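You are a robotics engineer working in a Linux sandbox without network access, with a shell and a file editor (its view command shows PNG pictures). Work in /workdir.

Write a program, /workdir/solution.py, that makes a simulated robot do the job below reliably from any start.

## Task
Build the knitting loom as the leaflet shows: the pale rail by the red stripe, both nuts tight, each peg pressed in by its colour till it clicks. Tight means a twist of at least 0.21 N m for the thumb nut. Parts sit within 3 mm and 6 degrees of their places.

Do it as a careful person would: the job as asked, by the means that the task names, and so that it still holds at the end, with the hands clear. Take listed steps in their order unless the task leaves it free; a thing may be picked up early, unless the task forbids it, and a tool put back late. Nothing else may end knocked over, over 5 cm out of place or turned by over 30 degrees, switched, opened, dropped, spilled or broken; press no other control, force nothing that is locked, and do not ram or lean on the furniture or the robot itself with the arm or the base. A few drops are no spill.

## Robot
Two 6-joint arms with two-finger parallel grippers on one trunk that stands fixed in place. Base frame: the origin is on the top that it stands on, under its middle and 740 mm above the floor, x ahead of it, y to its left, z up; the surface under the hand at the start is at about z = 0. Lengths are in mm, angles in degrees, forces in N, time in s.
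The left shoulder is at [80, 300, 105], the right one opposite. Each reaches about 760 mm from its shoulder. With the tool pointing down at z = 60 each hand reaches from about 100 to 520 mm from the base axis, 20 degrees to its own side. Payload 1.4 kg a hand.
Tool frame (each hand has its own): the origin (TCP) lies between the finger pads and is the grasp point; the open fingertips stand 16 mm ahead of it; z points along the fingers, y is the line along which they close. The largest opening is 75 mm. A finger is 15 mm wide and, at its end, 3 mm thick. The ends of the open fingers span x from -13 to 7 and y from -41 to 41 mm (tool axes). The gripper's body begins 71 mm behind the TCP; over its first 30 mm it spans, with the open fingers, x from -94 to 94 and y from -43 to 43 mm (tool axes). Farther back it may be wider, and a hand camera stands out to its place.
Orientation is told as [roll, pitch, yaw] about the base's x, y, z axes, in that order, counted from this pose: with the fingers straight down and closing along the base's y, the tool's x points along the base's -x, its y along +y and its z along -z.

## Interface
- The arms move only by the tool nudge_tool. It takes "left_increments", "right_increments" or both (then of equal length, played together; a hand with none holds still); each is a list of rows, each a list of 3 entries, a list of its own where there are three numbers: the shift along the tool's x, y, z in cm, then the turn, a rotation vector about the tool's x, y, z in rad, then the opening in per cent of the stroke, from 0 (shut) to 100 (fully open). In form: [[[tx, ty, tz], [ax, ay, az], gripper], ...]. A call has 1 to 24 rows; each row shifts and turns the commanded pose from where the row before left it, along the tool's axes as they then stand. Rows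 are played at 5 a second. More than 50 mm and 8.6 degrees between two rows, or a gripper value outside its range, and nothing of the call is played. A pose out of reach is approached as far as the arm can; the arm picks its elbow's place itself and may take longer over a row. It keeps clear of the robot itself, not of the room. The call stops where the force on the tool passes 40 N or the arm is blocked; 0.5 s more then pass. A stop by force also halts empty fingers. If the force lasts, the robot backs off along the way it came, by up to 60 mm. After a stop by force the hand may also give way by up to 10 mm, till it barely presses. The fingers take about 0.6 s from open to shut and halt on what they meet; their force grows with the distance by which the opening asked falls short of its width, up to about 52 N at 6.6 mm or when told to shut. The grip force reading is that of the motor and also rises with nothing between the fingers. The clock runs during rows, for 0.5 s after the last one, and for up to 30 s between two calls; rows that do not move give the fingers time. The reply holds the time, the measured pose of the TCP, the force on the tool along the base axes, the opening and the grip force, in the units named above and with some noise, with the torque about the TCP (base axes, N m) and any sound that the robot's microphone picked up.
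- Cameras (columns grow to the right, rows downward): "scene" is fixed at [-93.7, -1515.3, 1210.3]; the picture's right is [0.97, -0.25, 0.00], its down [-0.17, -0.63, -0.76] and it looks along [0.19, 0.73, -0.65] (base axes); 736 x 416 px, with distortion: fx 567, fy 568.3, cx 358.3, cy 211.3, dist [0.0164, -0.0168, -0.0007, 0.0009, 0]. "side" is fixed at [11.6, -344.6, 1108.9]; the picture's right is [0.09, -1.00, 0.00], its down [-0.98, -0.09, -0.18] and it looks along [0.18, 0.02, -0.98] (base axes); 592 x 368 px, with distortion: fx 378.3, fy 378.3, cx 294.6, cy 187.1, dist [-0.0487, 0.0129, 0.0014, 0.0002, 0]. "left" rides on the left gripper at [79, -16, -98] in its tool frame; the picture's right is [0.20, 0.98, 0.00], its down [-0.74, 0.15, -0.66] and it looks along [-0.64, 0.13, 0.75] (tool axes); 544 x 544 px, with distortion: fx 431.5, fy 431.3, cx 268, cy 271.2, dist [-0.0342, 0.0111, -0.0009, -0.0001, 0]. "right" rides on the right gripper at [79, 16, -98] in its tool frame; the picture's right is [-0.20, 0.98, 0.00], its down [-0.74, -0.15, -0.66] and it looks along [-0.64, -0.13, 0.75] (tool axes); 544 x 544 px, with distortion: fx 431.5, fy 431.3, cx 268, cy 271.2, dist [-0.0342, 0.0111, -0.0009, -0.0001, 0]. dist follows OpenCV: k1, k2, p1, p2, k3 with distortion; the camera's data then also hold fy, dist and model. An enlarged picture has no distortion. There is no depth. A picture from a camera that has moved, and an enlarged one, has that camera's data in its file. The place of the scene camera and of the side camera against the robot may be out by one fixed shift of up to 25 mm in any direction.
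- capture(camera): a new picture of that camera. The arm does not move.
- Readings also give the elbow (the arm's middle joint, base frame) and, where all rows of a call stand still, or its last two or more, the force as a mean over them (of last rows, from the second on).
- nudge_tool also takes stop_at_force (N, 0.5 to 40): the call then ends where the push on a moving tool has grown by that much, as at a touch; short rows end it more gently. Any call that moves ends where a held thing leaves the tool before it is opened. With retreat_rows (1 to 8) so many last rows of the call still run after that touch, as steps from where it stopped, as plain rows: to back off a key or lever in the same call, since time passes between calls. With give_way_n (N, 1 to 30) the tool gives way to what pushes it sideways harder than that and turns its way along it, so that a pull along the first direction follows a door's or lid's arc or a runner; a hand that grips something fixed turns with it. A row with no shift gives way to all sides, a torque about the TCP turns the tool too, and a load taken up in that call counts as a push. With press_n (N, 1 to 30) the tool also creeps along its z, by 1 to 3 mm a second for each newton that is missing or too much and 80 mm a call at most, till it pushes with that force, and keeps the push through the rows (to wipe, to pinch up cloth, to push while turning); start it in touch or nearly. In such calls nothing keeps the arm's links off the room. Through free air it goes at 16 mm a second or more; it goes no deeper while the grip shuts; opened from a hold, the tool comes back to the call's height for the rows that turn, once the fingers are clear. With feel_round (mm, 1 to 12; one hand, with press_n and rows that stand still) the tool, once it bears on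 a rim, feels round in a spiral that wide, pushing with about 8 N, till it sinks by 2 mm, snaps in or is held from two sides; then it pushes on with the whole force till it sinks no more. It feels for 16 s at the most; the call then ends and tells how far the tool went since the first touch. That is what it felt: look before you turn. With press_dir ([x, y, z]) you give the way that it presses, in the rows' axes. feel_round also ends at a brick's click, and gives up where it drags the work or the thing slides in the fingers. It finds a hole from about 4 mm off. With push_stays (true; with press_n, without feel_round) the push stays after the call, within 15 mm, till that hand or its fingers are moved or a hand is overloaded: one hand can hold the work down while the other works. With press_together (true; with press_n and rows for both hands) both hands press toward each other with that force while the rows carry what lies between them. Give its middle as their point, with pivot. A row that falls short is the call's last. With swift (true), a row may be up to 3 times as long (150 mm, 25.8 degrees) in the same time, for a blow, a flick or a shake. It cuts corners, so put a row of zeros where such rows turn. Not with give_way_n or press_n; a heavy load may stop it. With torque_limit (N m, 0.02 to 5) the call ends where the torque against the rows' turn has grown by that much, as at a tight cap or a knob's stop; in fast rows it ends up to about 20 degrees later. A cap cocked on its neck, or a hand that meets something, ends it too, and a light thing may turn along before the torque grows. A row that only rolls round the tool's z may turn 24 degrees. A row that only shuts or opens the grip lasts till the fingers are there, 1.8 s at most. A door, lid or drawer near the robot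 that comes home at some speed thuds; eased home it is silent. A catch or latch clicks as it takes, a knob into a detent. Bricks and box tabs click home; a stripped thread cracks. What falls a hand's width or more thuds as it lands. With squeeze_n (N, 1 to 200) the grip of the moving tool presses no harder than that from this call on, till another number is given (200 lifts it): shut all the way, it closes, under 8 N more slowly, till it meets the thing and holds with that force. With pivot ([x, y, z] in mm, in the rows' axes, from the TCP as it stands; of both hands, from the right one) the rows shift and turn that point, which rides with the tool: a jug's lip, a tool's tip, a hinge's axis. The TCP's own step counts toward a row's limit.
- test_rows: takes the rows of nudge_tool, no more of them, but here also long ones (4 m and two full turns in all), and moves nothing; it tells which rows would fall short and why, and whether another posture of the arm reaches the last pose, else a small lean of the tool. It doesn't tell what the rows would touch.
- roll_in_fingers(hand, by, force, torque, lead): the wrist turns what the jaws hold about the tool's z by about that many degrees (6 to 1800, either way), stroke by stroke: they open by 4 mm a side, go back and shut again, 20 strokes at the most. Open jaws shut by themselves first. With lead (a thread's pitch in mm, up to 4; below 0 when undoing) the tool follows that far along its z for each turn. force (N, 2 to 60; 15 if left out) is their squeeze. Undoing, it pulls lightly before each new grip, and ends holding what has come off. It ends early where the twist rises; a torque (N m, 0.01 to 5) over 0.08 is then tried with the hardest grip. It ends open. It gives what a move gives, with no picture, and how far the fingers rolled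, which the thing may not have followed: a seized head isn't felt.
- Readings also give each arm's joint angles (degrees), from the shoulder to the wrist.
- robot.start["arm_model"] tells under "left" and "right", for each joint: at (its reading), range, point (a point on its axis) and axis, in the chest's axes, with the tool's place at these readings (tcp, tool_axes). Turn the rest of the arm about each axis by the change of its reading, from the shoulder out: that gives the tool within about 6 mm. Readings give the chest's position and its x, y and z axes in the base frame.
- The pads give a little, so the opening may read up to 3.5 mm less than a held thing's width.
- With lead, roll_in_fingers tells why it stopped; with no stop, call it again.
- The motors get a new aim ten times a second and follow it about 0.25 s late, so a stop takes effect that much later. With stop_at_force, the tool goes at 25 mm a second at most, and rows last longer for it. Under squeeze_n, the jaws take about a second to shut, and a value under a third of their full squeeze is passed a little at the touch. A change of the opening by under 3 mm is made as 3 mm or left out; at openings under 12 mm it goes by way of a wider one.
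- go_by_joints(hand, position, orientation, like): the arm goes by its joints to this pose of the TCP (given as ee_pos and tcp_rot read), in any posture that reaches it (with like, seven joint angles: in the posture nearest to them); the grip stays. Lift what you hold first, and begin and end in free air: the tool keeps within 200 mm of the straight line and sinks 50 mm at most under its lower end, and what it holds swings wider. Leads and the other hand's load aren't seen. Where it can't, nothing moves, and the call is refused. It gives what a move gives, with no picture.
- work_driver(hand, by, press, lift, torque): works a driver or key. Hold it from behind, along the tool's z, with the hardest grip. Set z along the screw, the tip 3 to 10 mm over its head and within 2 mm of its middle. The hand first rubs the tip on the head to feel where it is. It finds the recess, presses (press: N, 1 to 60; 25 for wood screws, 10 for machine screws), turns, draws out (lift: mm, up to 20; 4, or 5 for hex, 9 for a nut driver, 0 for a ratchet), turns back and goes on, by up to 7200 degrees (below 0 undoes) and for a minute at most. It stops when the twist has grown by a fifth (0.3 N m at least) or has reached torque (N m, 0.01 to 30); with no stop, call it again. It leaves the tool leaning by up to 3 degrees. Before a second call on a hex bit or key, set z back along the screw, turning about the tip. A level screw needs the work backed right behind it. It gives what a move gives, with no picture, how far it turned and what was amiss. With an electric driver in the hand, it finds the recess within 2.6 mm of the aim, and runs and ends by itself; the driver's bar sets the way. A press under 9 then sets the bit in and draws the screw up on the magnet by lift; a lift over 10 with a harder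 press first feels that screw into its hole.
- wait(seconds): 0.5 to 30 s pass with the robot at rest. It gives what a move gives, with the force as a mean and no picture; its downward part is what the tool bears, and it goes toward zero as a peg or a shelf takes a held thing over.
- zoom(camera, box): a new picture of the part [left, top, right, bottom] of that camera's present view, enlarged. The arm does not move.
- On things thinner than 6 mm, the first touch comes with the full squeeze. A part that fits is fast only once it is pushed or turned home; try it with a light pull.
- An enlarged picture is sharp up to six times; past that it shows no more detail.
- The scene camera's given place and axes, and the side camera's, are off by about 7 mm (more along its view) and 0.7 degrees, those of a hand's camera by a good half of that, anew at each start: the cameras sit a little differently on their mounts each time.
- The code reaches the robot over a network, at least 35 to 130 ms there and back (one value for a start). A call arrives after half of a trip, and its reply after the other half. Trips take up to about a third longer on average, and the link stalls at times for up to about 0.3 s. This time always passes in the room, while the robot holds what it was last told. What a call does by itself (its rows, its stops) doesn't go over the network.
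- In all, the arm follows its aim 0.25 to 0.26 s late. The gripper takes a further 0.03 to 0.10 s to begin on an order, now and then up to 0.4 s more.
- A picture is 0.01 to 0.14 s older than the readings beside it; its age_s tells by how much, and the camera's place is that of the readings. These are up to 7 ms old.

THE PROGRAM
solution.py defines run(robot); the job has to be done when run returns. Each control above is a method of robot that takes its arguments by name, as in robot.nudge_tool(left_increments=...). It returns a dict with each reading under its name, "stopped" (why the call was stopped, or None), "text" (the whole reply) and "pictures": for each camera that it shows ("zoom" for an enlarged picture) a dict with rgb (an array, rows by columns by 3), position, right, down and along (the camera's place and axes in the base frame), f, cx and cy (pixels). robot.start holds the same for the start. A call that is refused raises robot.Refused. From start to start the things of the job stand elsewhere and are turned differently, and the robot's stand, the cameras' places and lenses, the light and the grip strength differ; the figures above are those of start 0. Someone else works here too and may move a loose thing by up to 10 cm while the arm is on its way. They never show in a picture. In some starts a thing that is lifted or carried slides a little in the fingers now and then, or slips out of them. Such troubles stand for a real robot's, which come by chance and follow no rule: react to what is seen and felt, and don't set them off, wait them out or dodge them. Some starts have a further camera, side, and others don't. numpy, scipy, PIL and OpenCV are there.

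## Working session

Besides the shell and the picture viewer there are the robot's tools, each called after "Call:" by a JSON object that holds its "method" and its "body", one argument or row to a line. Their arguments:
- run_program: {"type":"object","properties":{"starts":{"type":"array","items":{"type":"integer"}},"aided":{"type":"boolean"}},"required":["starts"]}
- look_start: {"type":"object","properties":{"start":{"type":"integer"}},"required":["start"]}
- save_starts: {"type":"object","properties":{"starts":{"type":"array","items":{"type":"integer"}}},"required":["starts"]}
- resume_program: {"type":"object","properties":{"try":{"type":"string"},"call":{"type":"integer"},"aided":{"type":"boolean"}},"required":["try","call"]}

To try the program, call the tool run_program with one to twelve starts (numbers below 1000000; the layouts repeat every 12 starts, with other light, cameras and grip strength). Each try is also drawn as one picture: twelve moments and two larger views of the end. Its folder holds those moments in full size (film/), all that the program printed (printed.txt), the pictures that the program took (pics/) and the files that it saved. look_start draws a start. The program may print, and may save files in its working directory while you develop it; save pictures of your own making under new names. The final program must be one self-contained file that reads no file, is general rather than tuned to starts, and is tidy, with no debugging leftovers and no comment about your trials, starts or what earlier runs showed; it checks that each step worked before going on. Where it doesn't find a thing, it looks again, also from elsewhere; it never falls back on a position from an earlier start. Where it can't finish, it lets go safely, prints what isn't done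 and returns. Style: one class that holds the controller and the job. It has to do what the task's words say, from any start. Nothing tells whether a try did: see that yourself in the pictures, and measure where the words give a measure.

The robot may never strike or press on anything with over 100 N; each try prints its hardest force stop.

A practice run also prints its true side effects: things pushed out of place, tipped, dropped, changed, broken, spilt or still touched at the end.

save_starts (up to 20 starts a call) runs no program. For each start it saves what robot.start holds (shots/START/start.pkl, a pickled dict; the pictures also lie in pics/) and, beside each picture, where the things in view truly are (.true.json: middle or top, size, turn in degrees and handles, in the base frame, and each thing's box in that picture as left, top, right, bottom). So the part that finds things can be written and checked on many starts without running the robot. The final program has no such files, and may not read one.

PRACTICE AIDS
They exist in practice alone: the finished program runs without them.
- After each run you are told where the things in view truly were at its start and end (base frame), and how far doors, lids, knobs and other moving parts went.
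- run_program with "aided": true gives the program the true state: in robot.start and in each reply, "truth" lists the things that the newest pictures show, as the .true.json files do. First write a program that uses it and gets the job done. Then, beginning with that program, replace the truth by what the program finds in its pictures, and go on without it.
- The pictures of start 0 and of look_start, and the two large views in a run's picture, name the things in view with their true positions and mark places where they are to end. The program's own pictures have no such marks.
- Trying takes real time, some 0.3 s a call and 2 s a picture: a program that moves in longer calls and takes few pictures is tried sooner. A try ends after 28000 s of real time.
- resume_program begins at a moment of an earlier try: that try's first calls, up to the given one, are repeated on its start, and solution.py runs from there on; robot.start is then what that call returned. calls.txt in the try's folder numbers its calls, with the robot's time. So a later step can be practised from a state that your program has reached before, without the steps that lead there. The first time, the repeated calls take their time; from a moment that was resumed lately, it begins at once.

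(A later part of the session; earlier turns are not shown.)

```bash
cd /workdir && sed -n 1,535p solution.py
```

```text
"""Builds the knitting loom with the right arm, guided by that hand's camera.

Lengths are in mm, joint angles in degrees and poses are 4 x 4 matrices. The world frame has the
table top at z = 0 and keeps the arm's foot where the arm model puts it.
"""
from contextlib import suppress
from functools import cache
from itertools import combinations, permutations, product
from types import SimpleNamespace as Record

import cv2
import numpy as np
from scipy.spatial import ConvexHull
from scipy.spatial.transform import Rotation

norm = np.linalg.norm
EX, EY, EZ = np.eye(3)
DOWN = np.diag([-1.0, 1.0, -1.0])


# ---------------------------------------------------------------- poses

def turn(vector):
    """The rotation matrix of a rotation vector in radians."""
    return cv2.Rodrigues(np.asarray(vector, float))[0]


def turn_about(axis, degrees):
    return turn(np.radians(degrees) * axis)


def turn_vector(matrix):
    return Rotation.from_matrix(matrix).as_rotvec()


def pose(rotation=np.eye(3), at=(0, 0, 0)):
    result = np.eye(4)
    result[:3, :3], result[:3, 3] = rotation, at
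    return result


def frame_of(axes, at):
    return pose(Rotation.from_matrix(np.array(axes).T).as_matrix(), at)


def inverse(frame):
    return pose(frame[:3, :3].T, -frame[:3, :3].T @ frame[:3, 3])


def place(frame, points):
    return np.asarray(points, float) @ frame[:3, :3].T + frame[:3, 3]


def shifted(frame, by):
    return pose(frame[:3, :3], frame[:3, 3] + by)


def twisted(frame, twist):
    """The frame shifted by twist[:3] and turned about its own origin by twist[3:]."""
    return pose(turn(twist[3:]) @ frame[:3, :3], frame[:3, 3] + twist[:3])


def twist_between(start, end):
    return np.r_[end[:3, 3] - start[:3, 3], turn_vector(end[:3, :3] @ start[:3, :3].T)]


def level(at, heading):
    """An upright frame with its x axis at this heading in degrees."""
    return pose(turn_about(EZ, heading), at)


def facing(heading, lean=0):
    """The hand's axes when its camera looks along this heading and its fingers lean that way."""
    return turn_about(EZ, heading) @ turn_about(EY, -lean) @ DOWN


def heading_of(vector):
    return np.degrees(np.arctan2(vector[1], vector[0]))


def wrapped(angle, period=360):
    return (angle + period / 2) % period - period / 2


def unit(vector):
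    return vector / norm(vector, axis=-1, keepdims=True)


def spread(across, up, tilt, spin):
    """How unsure a pose is: each column is a twist of one standard deviation."""
    return np.diag([across, across, up, *np.radians([tilt, tilt, spin])])


def both(rotation):
    """A rotation applied to the two halves of a twist."""
    return np.kron(np.eye(2), rotation)


def lever(offset):
    """Carries a twist over to a point at this offset."""
    result = np.eye(6)
    result[:3, 3:] = np.cross(offset, np.eye(3))
    return result


# ---------------------------------------------------------------- the arm

JOINTS, STROKE = [0, 1, 3, 4, 5, 6], 75
STICTION = np.array([0.3, -0.3, 0.3, -0.45, 0.5, 0.6])  # degrees, signed so that a wiggle barely moves the tool
DRAG = np.array([0.15, 0.2, 0.22, 0.55, 0.35, 0.8])  # degrees by which a moving joint trails its command
WIGGLE = (2.5, -2.2, 1.9, -1.6, 1.35, -1.1, 0.8, -0.5, 0)
MASSES = (1.2, 1.0, 0.45, 0.4, 0.6)  # kg, from the upper arm to the gripper
NEAR, FAR, TUCKED = (-15, 107, 85, 90, 0), (-5, 84, 83, 90, 0), (-28, 120, 85, 90)
HOME, AFIELD, FOLDED = np.array([-75.0, *NEAR]), (5, 95, 80, 90, 0), (0, -22, 48, 80, 90, 0)
# Postures that together show all of the table within reach, and each joint at work.
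VIEWS = np.array([(-12, -5, 106, 78, 90, 38), (24, -28, 121, 63, 90, 0), (9, 1, 101, 84, 66, -17),
                  (50, 1, 101, 84, 115, 16), (44, -5, 106, 78, 90, -72),
                  *[(bearing, *TUCKED, -108) for bearing in (45, 0, -50)], (-75, *NEAR),
                  *[(bearing, *FAR) for bearing in (-80, -55, -28, 0, 28, 53, 77)],
                  *[(bearing, *NEAR) for bearing in (77, 47, 15, -15, -45)],
                  *[(bearing, *TUCKED, 108) for bearing in (-45, 0, 50)]], float)


def arm_of(start, side):
    model = start["arm_model"][side]
    chest = pose(np.array(start["chest axes"]).T, start["chest position"])
    return Record(at=np.array(model["at"])[JOINTS], limits=np.array(model["range"])[JOINTS].T,
                  points=place(chest, model["point"])[JOINTS],
                  axes=unit(np.array(model["axis"])[JOINTS]) @ chest[:3, :3].T,
                  tool=chest @ frame_of(model["tool_axes"], model["tcp"]))


def tool_of(reply):
    return pose(Rotation.from_euler("xyz", reply["right_tcp_rot"], degrees=True).as_matrix() @ DOWN,
                reply["right_ee_pos"])


def posture(arm, joints):
    """The tool's pose, its twist for a degree of each joint, and the places and axes of the joints."""
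    moved, points, axes = np.eye(4), np.zeros((6, 3)), np.zeros((6, 3))
    for number, (point, axis, angle) in enumerate(zip(arm.points, arm.axes, joints - arm.at)):
        points[number], axes[number], rotation = place(moved, point), moved[:3, :3] @ axis, turn_about(axis, angle)
        moved = moved @ pose(rotation, point - rotation @ point)
    tool = moved @ arm.tool
    return Record(tool=tool, points=points, axes=axes,
                  rates=np.radians(np.c_[np.cross(axes, tool[:3, 3] - points), axes].T))


def rows_through(tools, opening):
    """The rows of nudge_tool that lead from the first of these poses through the others."""
    steps = [inverse(before) @ after for before, after in zip(tools, tools[1:])]
    return [[(step[:3, 3] / 10).tolist(), turn_vector(step[:3, :3]).tolist(), 100 * opening / STROKE] for step in steps]


def weight_on_joints(state):
    """The torque of the arm's own weight about each joint, in N m."""
    middles = [*(state.points[1:4] + state.points[2:5]) / 2, state.points[5], place(state.tool, (-44, 0, -90))]
    return np.array([sum(np.cross(middles[link] - state.points[joint], -0.0098 * MASSES[link] * EZ)
                         for link in range(max(joint - 1, 0), 5)) @ state.axes[joint] for joint in range(6)])


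def joints_at(arm, tool, near=None):
    """The joint angles for a tool pose, whatever their limits, or None where the arm is too short."""
    joints = np.array([heading_of(tool[:3, 3] - arm.points[0]), 20, 85, 65, 90, 0]) if near is None else near
    scale = np.repeat([1, 200], 3)
    for _ in range(25):
        state = posture(arm, joints)
        miss, rates = scale * twist_between(state.tool, tool), scale[:, None] * state.rates
        if norm(miss) < 0.01:
            return joints
        step = np.linalg.solve(rates.T @ rates + 0.005 * np.eye(6), rates.T @ miss)
        joints = joints + step * min(1, 35 / abs(step).max())
    return None


# ---------------------------------------------------------------- the kit and the hand

PLATE_TOP, BLOCK_TOP, PIN_TOP, STUD_TOP = 8, 34, 64, 82
PIN_X, PIN_Y, RAIL_LENGTH, BAR_LENGTH = 130, 28, 300, 88
PEG_LENGTH, PEG_SPIGOT, PEG_HEAD = 56, 12, 51
PEG_PLACES = (-80, -40, 0, 40, 80)
PEGS, RAILS, SLABS = ("orange", "teal"), ("pale", "dark"), ("pale", "dark", "bar", "holder")
SUPPORTS, FLOORS = ("stand", "holder", *RAILS), (0, 8, 18, 34, 56)  # what a part may fall on, and how high that is
HEIGHT = {"pale": 22, "dark": 22, "bar": 14, "nut": 15, "holder": 18}
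WIDTH = {"pale": 26, "dark": 26, "bar": 26, "nut": 29.5, "holder": 90}
HOLES = {"pale": [(x, 0) for x in (-PIN_X, *PEG_PLACES, PIN_X)],
         "dark": [(x, 0) for x in (-PIN_X, *PEG_PLACES, PIN_X)],
         "bar": [(-PIN_Y, 0), (0, 0), (PIN_Y, 0)],
         "nut": [(0, 0)],
         "holder": list(product((-84, -42, 0, 42, 84), (-22.5, 22.5)))}
HOLE_PITCH = {"pale": 40, "dark": 40, "bar": PIN_Y, "holder": 42}
COUNT = {"stand": 1, "holder": 1, "pale": 1, "dark": 1, "bar": 2, "nut": 2, "orange": 5, "teal": 5}


def solid(points, stuff, traced=True):
    """A convex piece of a thing; the outline of a traced one is looked for in pictures."""
    points = np.array(list(points), float)
    middle = (points.min(0) + points.max(0)) / 2
    planes = np.unique(ConvexHull(points).equations.round(6), axis=0)
    return Record(points=points, planes=planes, stuff=stuff, traced=traced, middle=middle,
                  half=np.ptp(points, axis=0) / 2, radius=norm(points - middle, axis=1).max())


def box(xs, ys, zs, stuff, traced=True, rounding=0.0):
    corners = np.array(list(product(xs, ys, zs)), float)
    if rounding:
        corners -= rounding * np.sign(corners - corners.mean(0))
        ball = unit(np.array([d for d in product((-2.0, -1, 0, 1, 2), repeat=3) if any(d)]))
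        corners = (corners[:, None] + rounding * ball).reshape(-1, 3)
        corners = corners[ConvexHull(corners).vertices]
    return solid(corners, stuff, traced)


def lathe(profile, stuff, x=0.0, y=0.0, sides=32, traced=True):
    """A turned piece round an upright axis, from pairs of height and radius."""
    angles = np.linspace(0, 2 * np.pi, sides, endpoint=False)
    return solid([(x + r * np.cos(a), y + r * np.sin(a), z) for z, r in profile for a in angles], stuff, traced)


def drilled(kind, length, stuff, bore):
    """A slab with holes. Of a grey or white one, only the face that is on top stands out against the table."""
    side, top = WIDTH[kind] / 2, HEIGHT[kind]
    xs, ys, mouths = (-length / 2, length / 2), (-side, side), [(x, y, top) for x, y in HOLES[kind]]
    if kind in RAILS:
        pieces, mouths = [box(xs, ys, (0, top), stuff)], mouths + [(x, 0, -0.02) for x in (-PIN_X, PIN_X)]
    else:
        pieces = [box(xs, ys, (0, top - 0.1), "flank", traced=False), box(xs, ys, (top - 0.1, top), stuff)]
    if kind == "bar":
        pieces.append(box(xs, (side, side + 0.02), (0, top - 0.1), "edge"))
        mouths += [(x, y, -0.02) for x, y in HOLES[kind]]
    lining = "bore" if stuff == "steel" else "hole"
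    return pieces + [lathe([(z, bore), (z + 0.02, bore)], lining, x, y) for x, y, z in mouths]


def stand_shape():
    pieces = [box((-160, 160), (-60, 60), (0, PLATE_TOP), "black", rounding=2.6),
              box((-100, 100), (-56.1, -44), (PLATE_TOP, PLATE_TOP + 0.3), "red")]
    for x in (-PIN_X, PIN_X):
        pieces.append(box((x - 20, x + 20), (-48, 48), (PLATE_TOP, BLOCK_TOP), "pale", rounding=1.6))
        for y, top, tip in ((-PIN_Y, PIN_TOP, 2.8), (0, STUD_TOP, 3.5), (PIN_Y, PIN_TOP, 2.8)):
            pieces.append(lathe([(BLOCK_TOP, 3.9), (top - 2, 3.9), (top, tip)], "steel", x, y))
    return pieces


def peg_shape(colour):
    return [lathe([(0, 2.8), (2, 3.97), (PEG_SPIGOT, 3.97)], colour), lathe([(11.8, 6.17), (45.6, 6.17)], colour),
            lathe([(45.6, 6.17), (49, 7.94), (52.9, 7.94), (PEG_LENGTH, 4.8)], colour)]


def hand_shape(opening):
    """The fingers and their slides in the tool frame."""
    tip = [(6.5, 16, 0, 1.9), (-5, 16, 0, 1.9), (7, -14, 0, 7.5), (-30, -14, 0, 7.5)]
    root = tip[2:] + [(7, -54, 2, 24), (7, -66, 2, 24), (-90, -52, 4, 24), (-90, -66, 4, 24)]
    pieces = [solid([(x, side * (opening / 2 + y), z) for x, z, *ys in outline for y in ys], "finger", outline is tip)
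              for side in (-1, 1) for outline in (tip, root)]
    half = max(43, opening / 2 + 23)
    return pieces + [box((-94, 8), (-half, half), (-88, -61), "finger", traced=False)]


SHAPES = {"stand": stand_shape(),
          "holder": drilled("holder", 210, "white", 4.5),
          "pale": drilled("pale", RAIL_LENGTH, "pale", 4.22),
          "dark": drilled("dark", RAIL_LENGTH, "dark", 4.22),
          "bar": drilled("bar", BAR_LENGTH, "steel", 4.55),
          "nut": [lathe([(4.5, 14.57), (15, 14.57)], "brass"), lathe([(0, 8), (4.5, 8)], "brass", traced=False),
                  *[lathe([(z, 4.35), (z + 0.02, 4.35)], "bore") for z in (15, -0.02)]],
          "orange": peg_shape("orange"),
          "teal": peg_shape("teal")}


def thing(kind, frame, shape=None):
    return Record(kind=kind, pose=frame, shape=SHAPES[kind] if shape is None else shape,
                  seen=None, missed=0, fast=False, tried=[])


def lying_peg(middle, heading, floor=0.0):
    """The pose of a peg that rests on its head and shoulder, with the head toward this heading."""
    rotation = turn_about(EZ, heading) @ turn_about(EY, 87)
    return pose(rotation, np.r_[middle[:2], floor + 6.85] - rotation[:, 2] * PEG_LENGTH / 2)


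def peg_along(middle, axis):
    return pose(turn_about(EZ, heading_of(axis)) @ turn(np.arccos(axis[2]) * EY), middle - axis * PEG_LENGTH / 2)


def middle_of(item):
    return place(item.pose, EZ * (PEG_LENGTH if item.kind in PEGS else HEIGHT.get(item.kind, 0)) / 2)


def distance(one, other):
    return norm(middle_of(one) - middle_of(other))


def lies(item):
    return item.kind in PEGS and item.pose[2, 2] < 0.9


def roll_of(frame):
    """Whether a thing is upright, on its side or upside down: 0, 90 or 180 degrees."""
    return 90 * round(np.degrees(np.arccos(np.clip(frame[2, 2], -1, 1))) / 90)


def tipped(item):
    return item.kind not in PEGS and roll_of(item.pose) > 0


def rolled(kind, middle, heading, roll, floor=0.0):
    """The pose of a slab or nut that rests on a floor, rolled about its x axis by some right angles."""
    rotation = turn_about(EZ, heading) @ turn_about(EX, roll)
    rise = (WIDTH if roll % 180 else HEIGHT)[kind] / 2
    return pose(rotation, np.r_[middle[:2], floor + rise] - rotation[:, 2] * HEIGHT[kind] / 2)


def askew(frame):
    return 0.15 < abs(frame[2, 2]) < 0.98


def resting(kind, frame, floor=0.0):
    """The nearest pose in which the thing lies on a floor of this height."""
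    middle, roll = middle_of(thing(kind, frame)), roll_of(frame)
    if kind in PEGS:
        return lying_peg(middle, heading_of(frame[:3, 2]), floor)
    if kind == "stand":
        return level((*middle[:2], floor), heading_of(frame[:3, 0]))
    return rolled(kind, middle, heading_of(frame[:3, 2]) + 90 if roll == 90 else heading_of(frame[:3, 0]), roll, floor)


def twins_of(item):
    """The poses that are easily mistaken for a thing's own: end for end, a hole further along, or rolled over."""
    middle, twins = middle_of(item), []
    if lies(item):
        twins.append(level(middle, 180) @ shifted(item.pose, -middle))
    if item.kind in SLABS:
        twins += [item.pose @ pose(at=way * HOLE_PITCH[item.kind] * EX) for way in (-1, 1)]
    if item.kind in ("nut", "bar", *RAILS):
        floor, roll = (item.pose - resting(item.kind, item.pose))[2, 3], roll_of(item.pose)
        rolls = [90 - roll] if item.kind == "bar" else [roll + more for more in (90, 180, 270)]
        twins += [rolled(item.kind, middle, heading_of(item.pose[:3, 0]), other, floor) for other in rolls]
    return twins


def first_hits(eye, rays, things):
    """For each ray: the depth and the stuff of the first piece that it meets, and that thing's number."""
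    depth, owner = np.full(len(rays), np.inf), np.full(len(rays), -1)
    stuff = np.full(len(rays), "table", object)
    for number, item in enumerate(things):
        start, ways = place(inverse(item.pose), eye), rays @ item.pose[:3, :3]
        directions = unit(ways)
        for piece in item.shape:
            offset = piece.middle - start
            near = np.flatnonzero(offset @ offset - (directions @ offset) ** 2 < piece.radius ** 2)
            if not len(near):
                continue
            rate = ways[near] @ piece.planes[:, :3].T + 1e-12
            reach = -(piece.planes[:, :3] @ start + piece.planes[:, 3]) / rate
            enter = np.where(rate < 0, reach, 0).max(1)
            hit = (enter < np.where(rate > 0, reach, np.inf).min(1)) & (enter < depth[near])
            depth[near[hit]], stuff[near[hit]], owner[near[hit]] = enter[hit], piece.stuff, number
    return depth, stuff, owner


def bears(supports, item, floor):
    """Whether there is a floor of this height under a thing's middle, or under the lower end of a leaning peg."""
    along = item.pose[:3, 2 if item.kind in PEGS else 0]
    shifts = (-16, 0, 16) if abs(along[2]) < 0.1 else np.array([18, 26, 34]) * -np.sign(along[2])
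    spots = [np.r_[(middle_of(item) + shift * along)[:2], 200] for shift in shifts]
    return not floor or abs(max(200 - first_hits(spot, -EZ[None], supports)[0][0] for spot in spots) - floor) < 1


def fixtures_of(start):
    """The robot's own parts that stand on the table: its mast and both feet."""
    feet = [start["arm_model"][side]["point"][0][:2] for side in ("left", "right")]
    pieces = [lathe([(0, 48), (30, 48)], "robot"), lathe([(0, 36), (400, 36)], "robot")]
    for x, y in feet:
        pieces += [lathe([(0, 55), (145, 55)], "robot", x, y), box((x - 37, x + 37), (y - 100, y + 100), (0, 8), "robot")]
    return thing("robot", np.eye(4), pieces)


def skin_of(shape, spacing):
    """Points along all edges of a shape's pieces, at about this spacing."""
    points = []
    for piece in shape:
        for a, b in {tuple(sorted(pair)) for face in ConvexHull(piece.points).simplices for pair in combinations(face, 2)}:
            points.append(np.linspace(piece.points[a], piece.points[b], 2 + int(norm(piece.points[a] - piece.points[b]) / spacing)))
    points = np.vstack(points)
    return points[np.unique(np.rint(points / (0.6 * spacing)), axis=0, return_index=True)[1]]


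@cache
def hand_skin(opening):
    """Points on the fingers, the gripper's body and its camera, in the tool frame."""
    fingers = hand_shape(opening)
    body = [box((70, 105), (-8, 42), (-135, -88), "robot"), box((0, 70), (-20, 30), (-135, -100), "robot"),
            lathe([(-220, 48), (-130, 48), (-88, 35)], "robot", -44, sides=16)]
    return np.vstack([skin_of(fingers[0:4:2], 3), skin_of([fingers[1], *fingers[3:], *body], 10)])


@cache
def thing_skin(kind):
    return skin_of(SHAPES[kind], 6)


def clearance(points, things, enough=30.0):
    """The least gap between these points and the things, counted up to enough."""
    for item in things:
        local = place(inverse(item.pose), points)
        for piece in item.shape:
            if piece.stuff not in ("hole", "bore"):
                near = local[(abs(local - piece.middle) < piece.half + max(enough, 0)).all(1)]
                if len(near):
                    enough = min(enough, (near @ piece.planes[:, :3].T + piece.planes[:, 3]).max(1).min())
    return enough


def overlap(one, other):
    skin = thing_skin(one.kind)
    waist = skin * (1, 1, 0) + skin[:, 2].max() / 2 * EZ
    return distance(one, other) < 9 or clearance(place(one.pose, np.vstack([skin, waist])), [other], 0) < -4.5


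def coincide(one, other):
    return one.kind == other.kind and distance(one, other) < 6 and one.pose[:, 2] @ other.pose[:, 2] > 0.97


# ---------------------------------------------------------------- the grips and the steps

GRIP_DEPTH = 9.5  # how far ahead of the TCP the fingertips hold a part
LEANS = (0, 15, -15, 28, -28, 42, -42)
PRESS_LEAN = 8  # degrees; leaning so, the soft wrist doesn't dodge sideways under a push
PRESS_LIMIT = 31  # N
NUT_GRIP, NUT_OPENING, PITCH = 12, 42, 1.25
THREAD_START = 7.3  # how far above its bar a nut rests on the thread
TIGHT = 0.32  # N m, half as much again as the job asks for


def grips_at(spot, width, headings, leans=LEANS, direct=(), cost=0.0, twists=((0, 0),)):
    """Grips on one spot of a part; with a direct lean, it can be built in without being put down first.

    The fingers may be skew, so that they turn the part as they shut, or canted to one side.
    """
    return [Record(spot=np.array(spot), width=width, opening=STROKE, heading=heading, lean=lean, skew=skew, cant=cant,
                   direct=lean in direct, cost=cost + abs(lean - leans[0]) / 30 + abs(skew) / 6 + abs(cant) / 3)
            for heading, lean, (skew, cant) in product(headings, leans, twists)]


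def grips_for(item):
    """The ways to take a part. A tipped nut is taken so that the hand can then lean far the other way."""
    roll, around = roll_of(item.pose), range(0, 360, 20)
    if lies(item):
        twists = (0, 0), (18, 0), (-18, 0), (0, 12), (0, -12)
        yield from grips_at(EZ * PEG_HEAD, 16, [0], direct=LEANS[::2], twists=twists)
        yield from grips_at(EZ * PEG_HEAD, 16, [180], twists=twists)
        for along in (34, 20):
            yield from grips_at(EZ * along, 12.5, (0, 180), twists=twists)
        for aside, heading in ((0, 90), (0, 270), (3.5, 90), (-3.5, 270)):
            yield from grips_at((0, aside, PEG_LENGTH / 2), PEG_LENGTH, [heading], cost=1 + abs(aside) / 3)
    elif item.kind in PEGS:
        yield from grips_at(EZ * PEG_HEAD, 16, around, [PRESS_LEAN + lean for lean in LEANS], [PRESS_LEAN])
    elif item.kind in SLABS:
        high, width = EZ * HEIGHT[item.kind] / 2 + 7 * item.pose[2, :3], (HEIGHT if roll == 90 else WIDTH)[item.kind]
        for along in (0, -15, 15):
            if not roll:
                yield from grips_at((along, 0, 9.5), width, (0, 180), direct=[0], cost=abs(along) / 15)
            yield from grips_at(high + along * EX, width, (0, 180), cost=abs(along) / 15)
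    elif not roll:
        yield from grips_at(EZ * NUT_GRIP, WIDTH["nut"], around, direct=[0])
    elif roll == 90:
        for way in (1, -1):
            yield from grips_at(EZ * 10, WIDTH["nut"], [90 * way], (28 * way, 15 * way, 0))
    else:
        yield from grips_at(EZ * 7, WIDTH["nut"], around, (-35, 42))
        yield from grips_at(EZ * 5, WIDTH["nut"], around, LEANS[:5], cost=5)


def hand_on(item, grip, back=0):
    """The hand's pose for a grip, drawn back along its fingers."""
    round_part = item.kind not in SLABS and roll_of(item.pose) != 90
    heading = heading_of(item.pose[:3, 2]) if lies(item) else 0 if round_part else heading_of(item.pose[:3, 0])
    axes = facing(heading + grip.heading + grip.skew, grip.lean) @ turn_about(EX, grip.cant)
    rise = abs(grip.lean) / 25 + abs(grip.cant) / 6
    return pose(axes, place(item.pose, grip.spot) + EZ * rise - axes[:, 2] * (GRIP_DEPTH + back))


def alike(one, other):
    """Whether two grips would probably fail for the same reason."""
    return (abs(one.lean - other.lean) < 20 and abs(wrapped(one.heading - other.heading)) < 50
            and norm(np.subtract(one.spot, other.spot)) < 5)


def leaflet():
    """The steps in their order: which part goes where on what, and how far above that it first meets it."""
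    def step(name, kind, on, seat, height, entry, headings=range(0, 360, 20)):
        return Record(name=name, kind=kind, on=on, seat=seat, height=height, entry=entry, headings=headings)

    rail_top = BLOCK_TOP + HEIGHT["pale"]
    bar_top, ends = rail_top + HEIGHT["bar"], (("left", -PIN_X), ("right", PIN_X))
    for rail, y in zip(RAILS, (-PIN_Y, PIN_Y)):
        yield step(f"{rail} rail", rail, "stand", (0, y), BLOCK_TOP, PIN_TOP - BLOCK_TOP, (0, 180))
    for end, x in ends:
        yield step(f"{end} clamp bar", "bar", "stand", (x, 0), rail_top, STUD_TOP - rail_top, (90, 270))
    for end, x in ends:
        yield step(f"{end} thumb nut", "nut", "stand", (x, 0), bar_top, STUD_TOP - bar_top)
    for rail, colours in (("dark", ("teal", "orange")), ("pale", ("orange", "teal"))):
        for number, x in enumerate(PEG_PLACES):
            yield step(f"peg {number + 1} of the {rail} rail", colours[number % 2], rail, (x, 0),
                       HEIGHT[rail] - PEG_SPIGOT, PEG_SPIGOT)


def goal_of(step, parent, heading):
    """Where a step's part is to sit on its parent, turned to this heading."""
    return Record(parent=parent, local=level((*step.seat, step.height), heading))


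def finished_loom(stand):
    """The parts as they will sit on the stand in the end."""
    parts = {"stand": stand}
    for step in leaflet():
        parts[step.kind] = thing(step.kind, parts[step.on].pose @ goal_of(step, stand, step.headings[0]).local)
        yield parts[step.kind]


# ---------------------------------------------------------------- pictures

SWELL = 0.3  # pixels
ON_TABLE, LAID = spread(30, 0.1, 0.05, 20), spread(4, 0.1, 0.05, 6)
IN_HOLE, LEANING = spread(0.5, 0.3, 2, 0), spread(5, 4, 8, 8)
# The ranges of hue, saturation, chroma and vividness.
COLOURS = {"red": ((-12, 10), (0.22, 2), (0.2, 2), (0, 2)),
           "orange": ((10, 29), (0.3, 2), (0.1, 2), (0.88, 2)),
           "dark": ((11, 30), (0.18, 2), (0.02, 0.32), (0, 0.92)),
           "pale": ((29, 85), (0.15, 0.6), (0.08, 2), (0, 2)),
           "brass": ((28, 62), (0.42, 2), (0.08, 2), (0, 2)),
           "teal": ((135, 200), (0.16, 2), (0.05, 2), (0, 2))}
```

```bash
cd /workdir && sed -n 536,1000p solution.py
```

```text
def grey_of(rgb):
    """The colour cast of a picture, from its pixels of bare table."""
    pixels = cv2.blur(rgb[:200], (3, 3)).reshape(-1, 3)[::7].astype(float)
    top = pixels.max(1)
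    pixels = pixels[(np.ptp(pixels, axis=1) < 0.27 * top) & (top > 60) & (top < 235)]
    return np.median(pixels / pixels.mean(1, keepdims=True), axis=0) if len(pixels) > 100 else np.ones(3)


def developed(picture, grey):
    """A picture without lens distortion and colour cast, and the holes that show in it."""
    f, centre, rgb = picture["f"], np.array([picture["cx"], picture["cy"]]), picture["rgb"]
    ideal = np.array([[f, 0, centre[0]], [0, f, centre[1]], [0, 0, 1]])
    lens = ideal.copy()
    lens[1, 1] = picture.get("fy", f)
    maps = cv2.initUndistortRectifyMap(lens, np.array(picture.get("dist", np.zeros(5)), float), None, ideal,
                                       rgb.shape[1::-1], cv2.CV_32FC1)
    smooth = cv2.GaussianBlur((rgb / (255 * grey)).astype(np.float32), (0, 0), 0.6)
    straight = cv2.remap(smooth, *maps, cv2.INTER_CUBIC, borderMode=cv2.BORDER_REPLICATE)
    return Record(rgb=straight, holes=holes_in(straight), f=f, centre=centre, size=np.array(rgb.shape[1::-1]), mirages=[])


def likeness(colours, stuff):
    """How much each colour of a two-dimensional array looks like this stuff, from 0 to 1."""
    hue, saturation, value = cv2.split(cv2.cvtColor(np.maximum(colours, 1e-3), cv2.COLOR_RGB2HSV))
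    result = 1.0
    measures = wrapped(hue - 90) + 90, saturation, saturation * value, saturation + 0.6 * value
    for measure, (low, high), soft in zip(measures, COLOURS[stuff], (6, 0.1, 0.06, 0.1)):
        result = np.minimum(result, np.clip(0.5 + np.minimum(measure - low, high - measure) / soft, 0, 1))
    return result


def project(view, points):
    local = place(inverse(view.camera), points)
    return view.centre + view.f * local[..., :2] / np.maximum(local[..., 2:], 1)


def rays_through(view, pixels):
    return np.c_[(pixels - view.centre) / view.f, np.ones(len(pixels))] @ view.camera[:3, :3].T


def at_height(view, pixels, height):
    """Where the rays through these pixels meet a level plane."""
    eye, rays = view.camera[:3, 3], rays_through(view, pixels)
    return eye + rays * ((height - eye[2]) / np.minimum(rays[:, 2:], -1e-3))


def in_picture(view, pixels, margin=4):
    return ((pixels > margin) & (pixels < view.size - 1 - margin)).all(-1)


def in_sight(view, points, things, margin):
    """Which of these points lie in the picture and aren't hidden by the things."""
    shown, eye = in_picture(view, project(view, points), margin), view.camera[:3, 3]
    shown[shown] = first_hits(eye, points[shown] - eye, things)[0] > 1
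    return shown


def colours_at(view, pixels):
    return cv2.remap(view.rgb, pixels.astype(np.float32), None, cv2.INTER_LINEAR, borderMode=cv2.BORDER_REPLICATE)


def rim_of(view, corners, spacing):
    """Evenly spaced points on the outline of a convex piece, and their outward normals in the picture."""
    pixels = project(view, corners)
    ring = cv2.convexHull(pixels.astype(np.float32), returnPoints=False)[:, 0]
    ring = np.r_[ring, ring[0]]
    sides = np.diff(pixels[ring], axis=0)
    run = np.r_[0, np.cumsum(norm(sides, axis=1) + 1e-9)]
    count = int(np.clip(run[-1] / spacing, 10, 600))
    steps = np.interp((np.arange(count) + 0.5) / count * run[-1], run, np.arange(len(run)))
    side, part = steps.astype(int), steps[:, None] % 1
    return corners[ring[side]] * (1 - part) + corners[ring[side + 1]] * part, unit(sides[side][:, ::-1] * (1, -1))


def outline(view, item, others):
    """The points of a thing's outline that should show in a view, with their normals and stuff."""
    points, normals, stuff = [np.zeros((0, 3))], [np.zeros((0, 2))], []
    for piece in item.shape:
        corners = place(item.pose, piece.points)
        ahead = place(inverse(view.camera), corners)[:, 2]
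        if piece.traced and ahead.min() < 30 < ahead.max() and len(corners) == 8:
            cuts = [corners[a] + (corners[b] - corners[a]) * (30 - ahead[a]) / (ahead[b] - ahead[a])
                    for a, b in product(np.flatnonzero(ahead < 30), np.flatnonzero(ahead > 30))]
            corners = np.vstack([corners[ahead > 30], cuts])
        elif not piece.traced or ahead.min() < 5:
            continue
        if piece.stuff in ("steel", "edge") and piece.half.min() < 0.1 and item.pose[2, piece.half.argmin()] < 0.5:
            continue
        if piece.stuff in ("hole", "bore") and abs(unit(corners[0] - view.camera[:3, 3]) @ item.pose[:3, 2]) < 0.3:
            continue
        rim, outward = rim_of(view, corners, 2.5 if piece.radius < 40 else 6)
        points.append(rim)
        normals.append(outward)
        stuff += [piece.stuff] * len(rim)
    points, normals, stuff = np.vstack(points), np.vstack(normals), np.array(stuff, object)
    keep = in_picture(view, project(view, points))
    points, normals, stuff = points[keep], normals[keep], stuff[keep]
    pixels, depth = project(view, points), place(inverse(view.camera), points)[:, 2]
    rays = rays_through(view, np.vstack([pixels - 1.2 * normals, pixels + 2.5 * normals]))
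    far, met, owner = (np.split(a, 2) for a in first_hits(view.camera[:3, 3], rays, [item, *others]))
    keep = ((owner[0] == 0) & (met[0] == stuff) & (met[1] != stuff) & (far[0] > depth - 8)
            & (far[1] > depth - np.where(owner[1] == 0, 6, 3)))
    return points[keep], normals[keep], stuff[keep]


def edge_strength(view, pixels, normals, stuff, reach):
    """Along each normal, in half pixels: the colour change, and how much it looks like this stuff's edge."""
    offsets = np.arange(-reach - 2.5, reach + 2.6, 0.5)
    colours = colours_at(view, pixels[:, None] + offsets[:, None] * normals[:, None])
    tones = np.sqrt(np.maximum(colours, 0))
    change = norm(tones[:, 6:-4] - tones[:, 4:-6], axis=2)
    brighter = (tones[:, 8:-2] - tones[:, 2:-8]).mean(2)
    gate = np.ones_like(change)
    for name in set(stuff):
        rows = stuff == name
        if name in COLOURS:
            like = likeness(colours[rows], name)
            inside = like[:, 1:-9]
            if name in ("brass", "pale"):
                inside = np.maximum(inside, (colours[rows, 1:-9, 1] > 0.85) & (brighter[rows] < 0))
            elif name == "orange":
                inside = np.maximum(inside, 0.6 * likeness(colours[rows, 1:-9], "dark"))
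            elif name == "teal":
                inside = np.maximum(inside, 0.6 * cv2.dilate(inside, np.ones((1, 8)), anchor=(7, 0)))
            gate[rows] = inside * (1 - 0.9 * like[:, 10:])
        elif name not in ("steel", "edge", "bore"):
            gate[rows] = (brighter[rows] < 0) == (name == "white")
    return offsets[5:-5], change, gate * change ** 2 / (change ** 2 + 0.035 ** 2)


def edge_rates(view, points, normals, origin):
    """How far each outline point moves along its normal, in pixels, for a twist about origin."""
    local = place(inverse(view.camera), points)
    rate = np.c_[normals, -(normals * local[:, :2]).sum(1) / local[:, 2]] * view.f / local[:, 2:]
    rate = rate @ view.camera[:3, :3].T
    return np.c_[rate, np.cross(points - origin, rate)]


def search_pose(view, item, others, doubt):
    """Tries many poses at once and gives the best step, in standard deviations of the doubt."""
    points, normals, stuff = outline(view, item, others)
    if len(points) < 12:
        return np.zeros(6)
    rates = edge_rates(view, points, normals, item.pose[:3, 3]) @ doubt
    reach = int(np.clip(3 * norm(rates, axis=1).max(), 4, 60))
    strength = edge_strength(view, project(view, points), normals, stuff, reach)[2]
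    dice, rows = np.random.default_rng(0), np.arange(len(points))
    steps = np.vstack([np.zeros(6), 1.2 * dice.normal(size=(500, 6))])
    for blur in np.geomspace(max(reach / 3, 2), 1.5, 5):
        wide = cv2.GaussianBlur(cv2.dilate(strength, np.ones((1, int(blur) | 1))), (0, 1), blur)
        columns = np.clip(np.rint(2 * (steps @ rates.T + reach)).astype(int), 0, 4 * reach)
        score = wide[rows, columns].mean(1) - 0.002 * (steps ** 2).sum(1)
        best = steps[np.argsort(-score)[:25]]
        steps = np.vstack([best, best[dice.integers(8, size=300)]
                           + dice.normal(size=(300, 25)) @ (best - best.mean(0)) / 7])
    return steps[0]


def fit(view, item, others, doubt):
    """Moves a thing's outline onto the edges in a view; blur may swell the whole outline a little.

    Gives the pose, what the edges tell about it (an information matrix and their pull), how many
    outline points should show, the share of them that lie on an edge, and the support that this makes.
    A rail counts only as far as its holes show too, and a tipped one only if no others do.
    A pose counts less for each time that it has turned out to be a mirage.
    """
    trial = thing(item.kind, item.pose, item.shape)
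    step = np.r_[search_pose(view, trial, others, doubt), 0]
    for reach, tolerance in ((5, 1.5), (3, 0.8), (3, 0.6)):
        trial.pose = twisted(item.pose, doubt @ step[:6])
        points, normals, stuff = outline(view, trial, others)
        if len(points) < 12:
            return Record(kind=item.kind, pose=item.pose, count=0, holes=0, share=0.0, support=0.0)
        offsets, change, strength = edge_strength(view, project(view, points), normals, stuff, reach)
        peaks = (change >= np.roll(change, 1, 1)) & (change >= np.roll(change, -1, 1))
        rows, peak = np.arange(len(points)), (strength * peaks * change ** 0.3 / (1 + (offsets / reach) ** 2)).argmax(1)
        mass = np.maximum(change - 0.6 * change[rows, peak, None], 0) * (abs(offsets - offsets[peak, None]) < 1.6) + 1e-9
        gaps, found = mass @ offsets / mass.sum(1), (strength * peaks)[rows, peak] > 0.25
        rates = edge_rates(view, points, normals, trial.pose[:3, 3])
        scaled, before = np.c_[rates @ doubt, np.full(len(points), SWELL)], np.r_[step[:6], 0]
        for _ in range(4):
            misses = gaps - scaled @ (step - before)
            weights = found / (1 + (misses / tolerance) ** 2) ** 2 / (0.6 + len(points) / 300)
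            step = step + np.linalg.solve(scaled.T * weights @ scaled + np.eye(7), scaled.T @ (weights * misses) - step)
    misses, shared = gaps - scaled @ (step - before), rates.T @ weights
    good = found & (abs(misses) < 1 + 0.2 * view.f / norm(points - view.camera[:3, 3], axis=1))
    holes, distrust = good[np.isin(stuff, ("hole", "bore"))], 0.1 * min(sum(coincide(trial, old) for old in view.mirages), 3)
    share = min(good.mean(), holes.mean() + 0.25 if item.kind in RAILS and len(holes) > 20 else 1)
    if item.kind in RAILS and tipped(item) and view.holes:
        _, met, owner = first_hits(view.camera[:3, 3], rays_through(view, np.mean(view.holes, axis=1)), [trial, *others])
        share *= 0.75 ** ((owner == 0) & (met == item.kind)).sum()
    return Record(kind=item.kind, pose=twisted(item.pose, doubt @ step[:6]), pull=rates.T @ (weights * misses),
                  information=rates.T * weights @ rates - np.outer(shared, shared) / (weights.sum() + SWELL ** -2),
                  points=points, good=good, count=len(points), holes=holes.sum(), share=share - distrust,
                  support=good.sum() - (0.6 + distrust) * len(points))


def lead_of(view, one, other):
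    """By how many outline points one fit beats another where the two differ."""
    apart = norm(project(view, one.points)[:, None] - project(view, other.points), axis=2) > 4
    return (2 * one.good[apart.all(1)] - 1).sum() - (2 * other.good[apart.all(0)] - 1).sum()


def holes_in(rgb):
    """The rims of dark oval spots, as arrays of pixels."""
    red, rims = cv2.GaussianBlur(rgb[..., 0], (0, 0), 0.7), []
    for size, darkness in product((17, 41), (0.8, 0.62)):
        dark = red < darkness * cv2.morphologyEx(red, cv2.MORPH_CLOSE, np.ones((size, size)))
        for contour in cv2.findContours(dark.astype(np.uint8), cv2.RETR_LIST, cv2.CHAIN_APPROX_NONE)[0]:
            if not 12 <= len(contour) <= 150 or cv2.contourArea(contour, True) > 0:
                continue
            middle, axes, angle = cv2.fitEllipse(contour)
            oval = abs(cv2.contourArea(contour) / (np.pi / 4 * axes[0] * axes[1] + 1e-6) - 1) < 0.08
            if oval and axes[0] > 2.5 and all(norm(rim.mean(0) - middle) > 5 for rim in rims):
                around = np.linspace(0, 2 * np.pi, 16, endpoint=False)
                rim = np.c_[np.cos(around), np.sin(around)] * (np.array(axes) + 1) / 2
                rims.append(middle + rim @ turn_about(EZ, angle)[:2, :2].T)
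    return rims


def patches_of(view, stuff, height, least):
    """Patches of this stuff with at least that area in square mm, as points on a level plane."""
    mask = cv2.morphologyEx((likeness(view.rgb, stuff) > 0.5).astype(np.uint8), cv2.MORPH_OPEN, np.ones((3, 3)))
    count, labels, stats, _ = cv2.connectedComponentsWithStats(mask)
    for label in range(1, count):
        if stats[label, cv2.CC_STAT_AREA] >= 60:
            points = at_height(view, np.argwhere(labels == label)[:, ::-1], height)
            distance = norm(points.mean(0) - view.camera[:3, 3])
            if distance < 600 and len(points) * (distance / view.f) ** 2 > least:
                yield points[::1 + len(points) // 1500]


def stand_guesses(view):
    """Poses of the stand that agree with a red stripe in the view."""
    for points in patches_of(view, "red", PLATE_TOP, 600):
        middle = points.mean(0)
        along = np.linalg.svd(points - middle, full_matrices=False)[2][0]
        run = (points - middle) @ along
        for way, slide in product((along, -along), (run.max() - 100, run.min() + 100)):
            yield level(middle + slide * along + 50 * np.cross(EZ, way) - PLATE_TOP * EZ, heading_of(way))


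def streaks_of(view, colour, height, width=13):
    """The two ends, on a level plane, of each streak of this colour and width."""
    for points in patches_of(view, colour, height, 0.7 * width ** 2):
        for _ in range(3):
            if len(points) < 40:
                break
            lanes = []
            for heading in range(0, 180, 6):
                across = points @ turn_about(EZ, heading)[:, 1] / width
                lanes += [abs(across - offset) < 0.5 for offset in np.arange(across.min(), across.max(), 0.15)]
            streak = points[max(lanes, key=np.sum)]
            middle = streak.mean(0)
            along, across = np.linalg.svd(streak - middle, full_matrices=False)[2][:2]
            run = (streak - middle) @ along
            yield middle + np.outer((run.min(), run.max()), along)
            points = points[abs((points - middle) @ across) > 0.85 * width]


def lying_guesses(view, colour, floor):
    """Poses of lying pegs that agree with the streaks of their colour."""
    for first, last in streaks_of(view, colour, floor + 7):
        along = unit(last - first)
        middles = [first + 30 * along, last - 30 * along] if abs(norm(last - first) - 60) > 8 else [(first + last) / 2]
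        for way, middle in product((along, -along), middles):
            yield lying_peg(middle, heading_of(way), floor)


def leaning_guesses(view, colour, floor):
    """Poses of pegs that have one end on this floor and agree with the streaks of their colour."""
    eye, length = view.camera[:3, 3], PEG_LENGTH - 10
    for streak in streaks_of(view, colour, floor + 5):
        for first, last in permutations(streak):
            low, ray = first + 5 * unit(last - first), unit(last + 7 * unit(first - last) - eye)
            nearest = eye + ray * ((low - eye) @ ray) - low
            for way in (-1, 1):
                axis = unit(nearest + way * ray * np.sqrt(max(length ** 2 - nearest @ nearest, 25)))
                if axis[2] > 0.15:
                    yield from (peg_along(low + axis * length / 2, head) for head in (axis, -axis))


def drilled_guesses(view, kind, floor):
    """Poses of a rail, bar, nut or the holder that put its holes on holes in the view."""
    spots, weights = [], []
    for rim in view.holes:
        points = at_height(view, rim, floor + HEIGHT[kind])
        radii = norm(points - points.mean(0), axis=1)
        around = colours_at(view, (rim.mean(0) + 1.7 * (rim - rim.mean(0)))[None])
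        wood = {name: likeness(around, name).mean() for name in RAILS}
        if wood.get(kind, 1) > 0.3 and 3 < radii.min() and radii.max() < 7 and norm(points[0] - view.camera[:3, 3]) < 560:
            spots.append(points.mean(0) - HEIGHT[kind] * EZ)
            weights.append(1 if kind in RAILS or max(wood.values()) < 0.8 else 0.6 * (kind == "bar"))  # steel may mirror wood
    if kind == "nut":
        return [level(spot, 0) for spot in spots]
    model, guesses = np.array([(x, y, 0.0) for x, y in HOLES[kind]]), []
    for (a, b), (c, d) in product(combinations(spots, 2), permutations(model, 2)):
        if norm(d - c) < 100 and abs(norm(b - a) / norm(d - c) - 1) < 0.06:
            guess = level((a + b) / 2, heading_of(b - a) - heading_of(d - c)) @ pose(at=-(c + d) / 2)
            gaps = norm(place(guess, model)[:, None] - np.array(spots), axis=2)
            guesses.append(((np.maximum(1 - (gaps / 6) ** 2, 0) * weights).max(1).sum(), guess))
    kept = []
    for votes, guess in sorted(guesses, key=lambda entry: -entry[0]):
        rivals = [(more - votes, norm(other[:3, 3] - guess[:3, 3])) for more, other in kept]
        if votes > 1.4 and not any(gap < 10 or (gap < SHAPES[kind][0].radius and lead > 0.8) for lead, gap in rivals):
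            kept.append((votes, guess))
    return [guess for _, guess in kept[:12]]


def edges_in(view, height):
    """The two ends, on a level plane, of each straight edge."""
    lines = cv2.createLineSegmentDetector().detect(np.uint8(255 * np.clip(view.rgb[..., 0], 0, 1)))[0]
    return [] if lines is None else at_height(view, lines.reshape(-1, 2), height).reshape(-1, 2, 3)


def tipped_guesses(view, kind, floor):
    """Poses of a bar on its side, along straight edges, or of a rail or nut any way up, on patches of its colour."""
    if kind == "bar":
        for edge in edges_in(view, floor + WIDTH[kind]):
            if 55 < norm(edge[1] - edge[0]) < 100 and norm(edge[0] - view.camera[:3, 3]) < 560:
                for (first, last), side in product(permutations(edge), (-1, 1)):
                    heading, inward = heading_of(last - first), (BAR_LENGTH / 2, side * HEIGHT[kind] / 2, 0)
                    yield rolled(kind, place(level(first, heading), inward), heading, 90, floor)
    elif kind == "nut":
        ways = [(0, 0), (0, 180), *product(range(0, 360, 20), [90]), *product(range(0, 360, 45), (25, 155))]
        for points, (heading, roll) in product(patches_of(view, "brass", floor + 11, 250), ways):
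            if np.ptp(points, axis=0).max() < 80:
                yield rolled(kind, points.mean(0), heading, roll, floor)
    elif kind in RAILS:
        for streak, roll in product(streaks_of(view, kind, floor + 12, 40), (0, 90, 180, 270)):
            for first, last in permutations(streak) if norm(streak[1] - streak[0]) > 100 else []:
                yield rolled(kind, first + (RAIL_LENGTH / 2 + 8) * unit(last - first), heading_of(last - first), roll, floor)


def sightings_at(view, kind, others, doubt, floor, fallen):
    """The fits of all guesses at things of this kind on one floor, each with the thing as it would rest there."""
    if kind == "stand":
        usual, unusual = stand_guesses(view), []
    elif kind in PEGS:
        usual, unusual = lying_guesses(view, kind, floor), leaning_guesses(view, kind, floor)
    else:
        usual, unusual = drilled_guesses(view, kind, floor), tipped_guesses(view, kind, floor)
    supports = [item for item in others if item.kind in SUPPORTS]
    for frame, odd in [*product(usual, [False]), *product(unusual if fallen else [], [True])]:
        borne = bears(supports, thing(kind, frame), floor)
        if kind in ("bar", "nut"):
            propped = (askew(frame) or not borne) and floor < 20 and clearance(place(frame, thing_skin(kind)), supports) < 5
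        else:
            propped = kind in RAILS and floor > 0
        if propped or (borne and odd and kind in PEGS):
            sighting = fit(view, thing(kind, frame), others, LEANING)
            sighting.item, sighting.doubt = thing(kind, sighting.pose), LEANING
        elif borne and not askew(frame):
            sighting = fit(view, thing(kind, resting(kind, frame, floor)), others, LAID if odd else doubt)
            sighting.item, sighting.doubt = thing(kind, resting(kind, sighting.pose, floor)), ON_TABLE
        else:
            continue
        sighting.share -= (0.2 if kind == "bar" else 0.12) * (odd or propped)
        sighting.support -= 0.08 * (int(odd) + propped) * sighting.count
        yield sighting


def convincing(sighting):
    kind, count, share = sighting.kind, sighting.count, sighting.share
    if kind in PEGS and count < 40:
        return count >= 28 and share > 0.85
    return count >= 40 and share > 0.65 and (kind not in ("bar", *RAILS) or sighting.holes >= 8)


def detect(view, kind, others, doubt, fallen):
    """The fits of all things of this kind that show clearly in a view. A fallen one may lie any way, on anything."""
    floors = FLOORS if fallen and kind not in ("stand", "holder") else [0]
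    fits = [sighting for floor in floors for sighting in sightings_at(view, kind, others, doubt, floor, fallen)
            if convincing(sighting)]
    fits.sort(key=lambda sighting: -sighting.support)
    room, found = 12 if kind in PEGS else SHAPES[kind][0].radius, []
    while fits:
        best = fits.pop(0)
        if not any(12 < distance(rival.item, best.item) < room and rival.support > 0.93 * best.support for rival in fits):
            found.append(best)
        fits = [other for other in fits if distance(other.item, best.item) > room]
    return found


CELL = 5
TABLE = np.moveaxis(np.mgrid[-100:700:CELL, -1000:400:CELL, 0:1][..., 0], 0, -1).astype(float)


def bare_table_in(view, things):
    """Which cells of the table a view shows, and which of them look bare."""
    pixels = project(view, TABLE)
    shown = in_sight(view, TABLE, things, 8) & (norm(TABLE - view.camera[:3, 3], axis=2) < 700)
    light = np.log(cv2.GaussianBlur(np.maximum(view.rgb.mean(2), 0), (0, 0), 1) + 0.05)
    colour = cv2.blur(view.rgb, (5, 5))
    busy = cv2.morphologyEx(light, cv2.MORPH_GRADIENT, np.ones((5, 5))) > 0.2
    covered = cv2.dilate(np.uint8(busy | (np.ptp(colour, axis=2) > 0.16 * (colour.max(2) + 0.05))), np.ones((11, 11)))
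    return shown, shown & (cv2.remap(covered, pixels.astype(np.float32), None, cv2.INTER_NEAREST) == 0)


def clutter_gaps(covered, things):
    """For each cell of the table, how far it is from large things that aren't part of the kit."""
    covered = np.uint8(covered)
    for item in things:
        cells = (place(item.pose, thing_skin(item.kind)) - TABLE[0, 0])[:, 1::-1] / CELL
        cv2.polylines(covered, [cv2.convexHull(cells.astype(np.int32))], True, 0, 11)
    _, labels, stats, _ = cv2.connectedComponentsWithStats(cv2.morphologyEx(covered, cv2.MORPH_OPEN, np.ones((2, 2))))
    clutter = np.uint8((labels > 0) & (stats[labels, cv2.CC_STAT_AREA] > 300))
    clutter = cv2.morphologyEx(clutter, cv2.MORPH_CLOSE, np.ones((15, 15)))
    outside, inside = (cv2.distanceTransform(mask, cv2.DIST_L2, 5) for mask in (1 - clutter, clutter))
    return CELL * np.minimum(outside - inside, 100)


# ---------------------------------------------------------------- the controller and the job

CLUTTER_TOP = 160
HOVER = 50  # how far short of a grip the hand stops to look
DETOUR = 4  # the risk that is put on laying a part down and taking it again
HARD = 12  # the risk above which it pays to move something aside
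SWEEP = 112  # degrees to either side in a stroke on a nut
# The way of a peg's head as the peg is stood up: away from the rail's side, above the table, the hand's lean.
SWIVEL = ((62, 50, 0), (62, 22.5, 0), (31, 22.5, 0), (31, 45, 2), (22, 59, 4), (12, 65, 6), (1, 67, 6), (22, 80, 6))
# For each joint, in degrees: its offset, its sag for one N m, and a rest that changes as the arm moves.
FLAWS = np.array([[0] * 6, [0, 0.03, 0.05, 0.4, 0.9, 0.5], [0] * 6])
FLAW_DOUBTS = np.array([[0.1, 1, 1.2, 3, 2, 2.5], [0, 0.05, 0.08, 0.25, 0.3, 0.3], [0.1, 0.05, 0.07, 0.12, 0.15, 0.2]])


class LoomBuilder:
    """Keeps one Kalman filter over the arm's errors and the poses of all things, and does the job by it."""

    def __init__(self, robot):
        self.robot, self.arm = robot, arm_of(robot.start, "right")
        self.flaws, self.covariance = FLAWS.copy(), np.diag(FLAW_DOUBTS.ravel() ** 2)
        self.joints = np.array(robot.start["right_joint angles"])[JOINTS]
        self.frames, self.things, self.mirages, self.held = [], [], [], None
        picture, tool = robot.start["pictures"]["right"], tool_of(robot.start)
        self.grey = grey_of(picture["rgb"])
        self.lens = developed(picture, self.grey)
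        self.table = thing("table", np.eye(4), [])
        self.foot = self.follow(thing("foot", np.eye(4), []), self.table, spread(0, 5, 0.7, 0))
        self.wrist = Record(pose=tool)
        self.hand = self.follow(thing("hand", tool, []), self.wrist, spread(1.5, 1.5, 0.4, 0.4))
        mount = frame_of([picture["right"], picture["down"], picture["along"]], picture["position"])
        self.camera = self.follow(thing("camera", mount, []), self.hand, spread(3, 3, 0.5, 0.5))
        self.read(robot.start)
        self.aim, self.sent, self.opening, self.heard = self.joints, tool, STROKE, ""
        self.lead, self.trouble, self.mishaps, self.searches = np.zeros(6), None, 0, 0
        self.fixtures, self.clutter = fixtures_of(robot.start), np.full(TABLE.shape[:2], 500.0)

    # ------------------------------------------------------------ where everything is

    def follow(self, item, parent, doubt):
        """Takes a thing into the filter."""
        size = len(self.covariance)
        item.slot, self.covariance = slice(size, size + 6), np.pad(self.covariance, (0, 6))
        self.frames.append(item)
        self.tie(item, parent, item.pose, doubt)
        return item

    def tie(self, item, parent, frame, doubt, seat=None):
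        """The thing is now at this pose and rides on parent, loose or in a seat."""
        item.parent, item.seat, item.pose, item.local = parent, seat, frame, inverse(parent.pose) @ frame
        self.covariance[item.slot] = self.covariance[:, item.slot] = 0
        self.loosen(item, doubt)

    def loosen(self, item, doubt):
```

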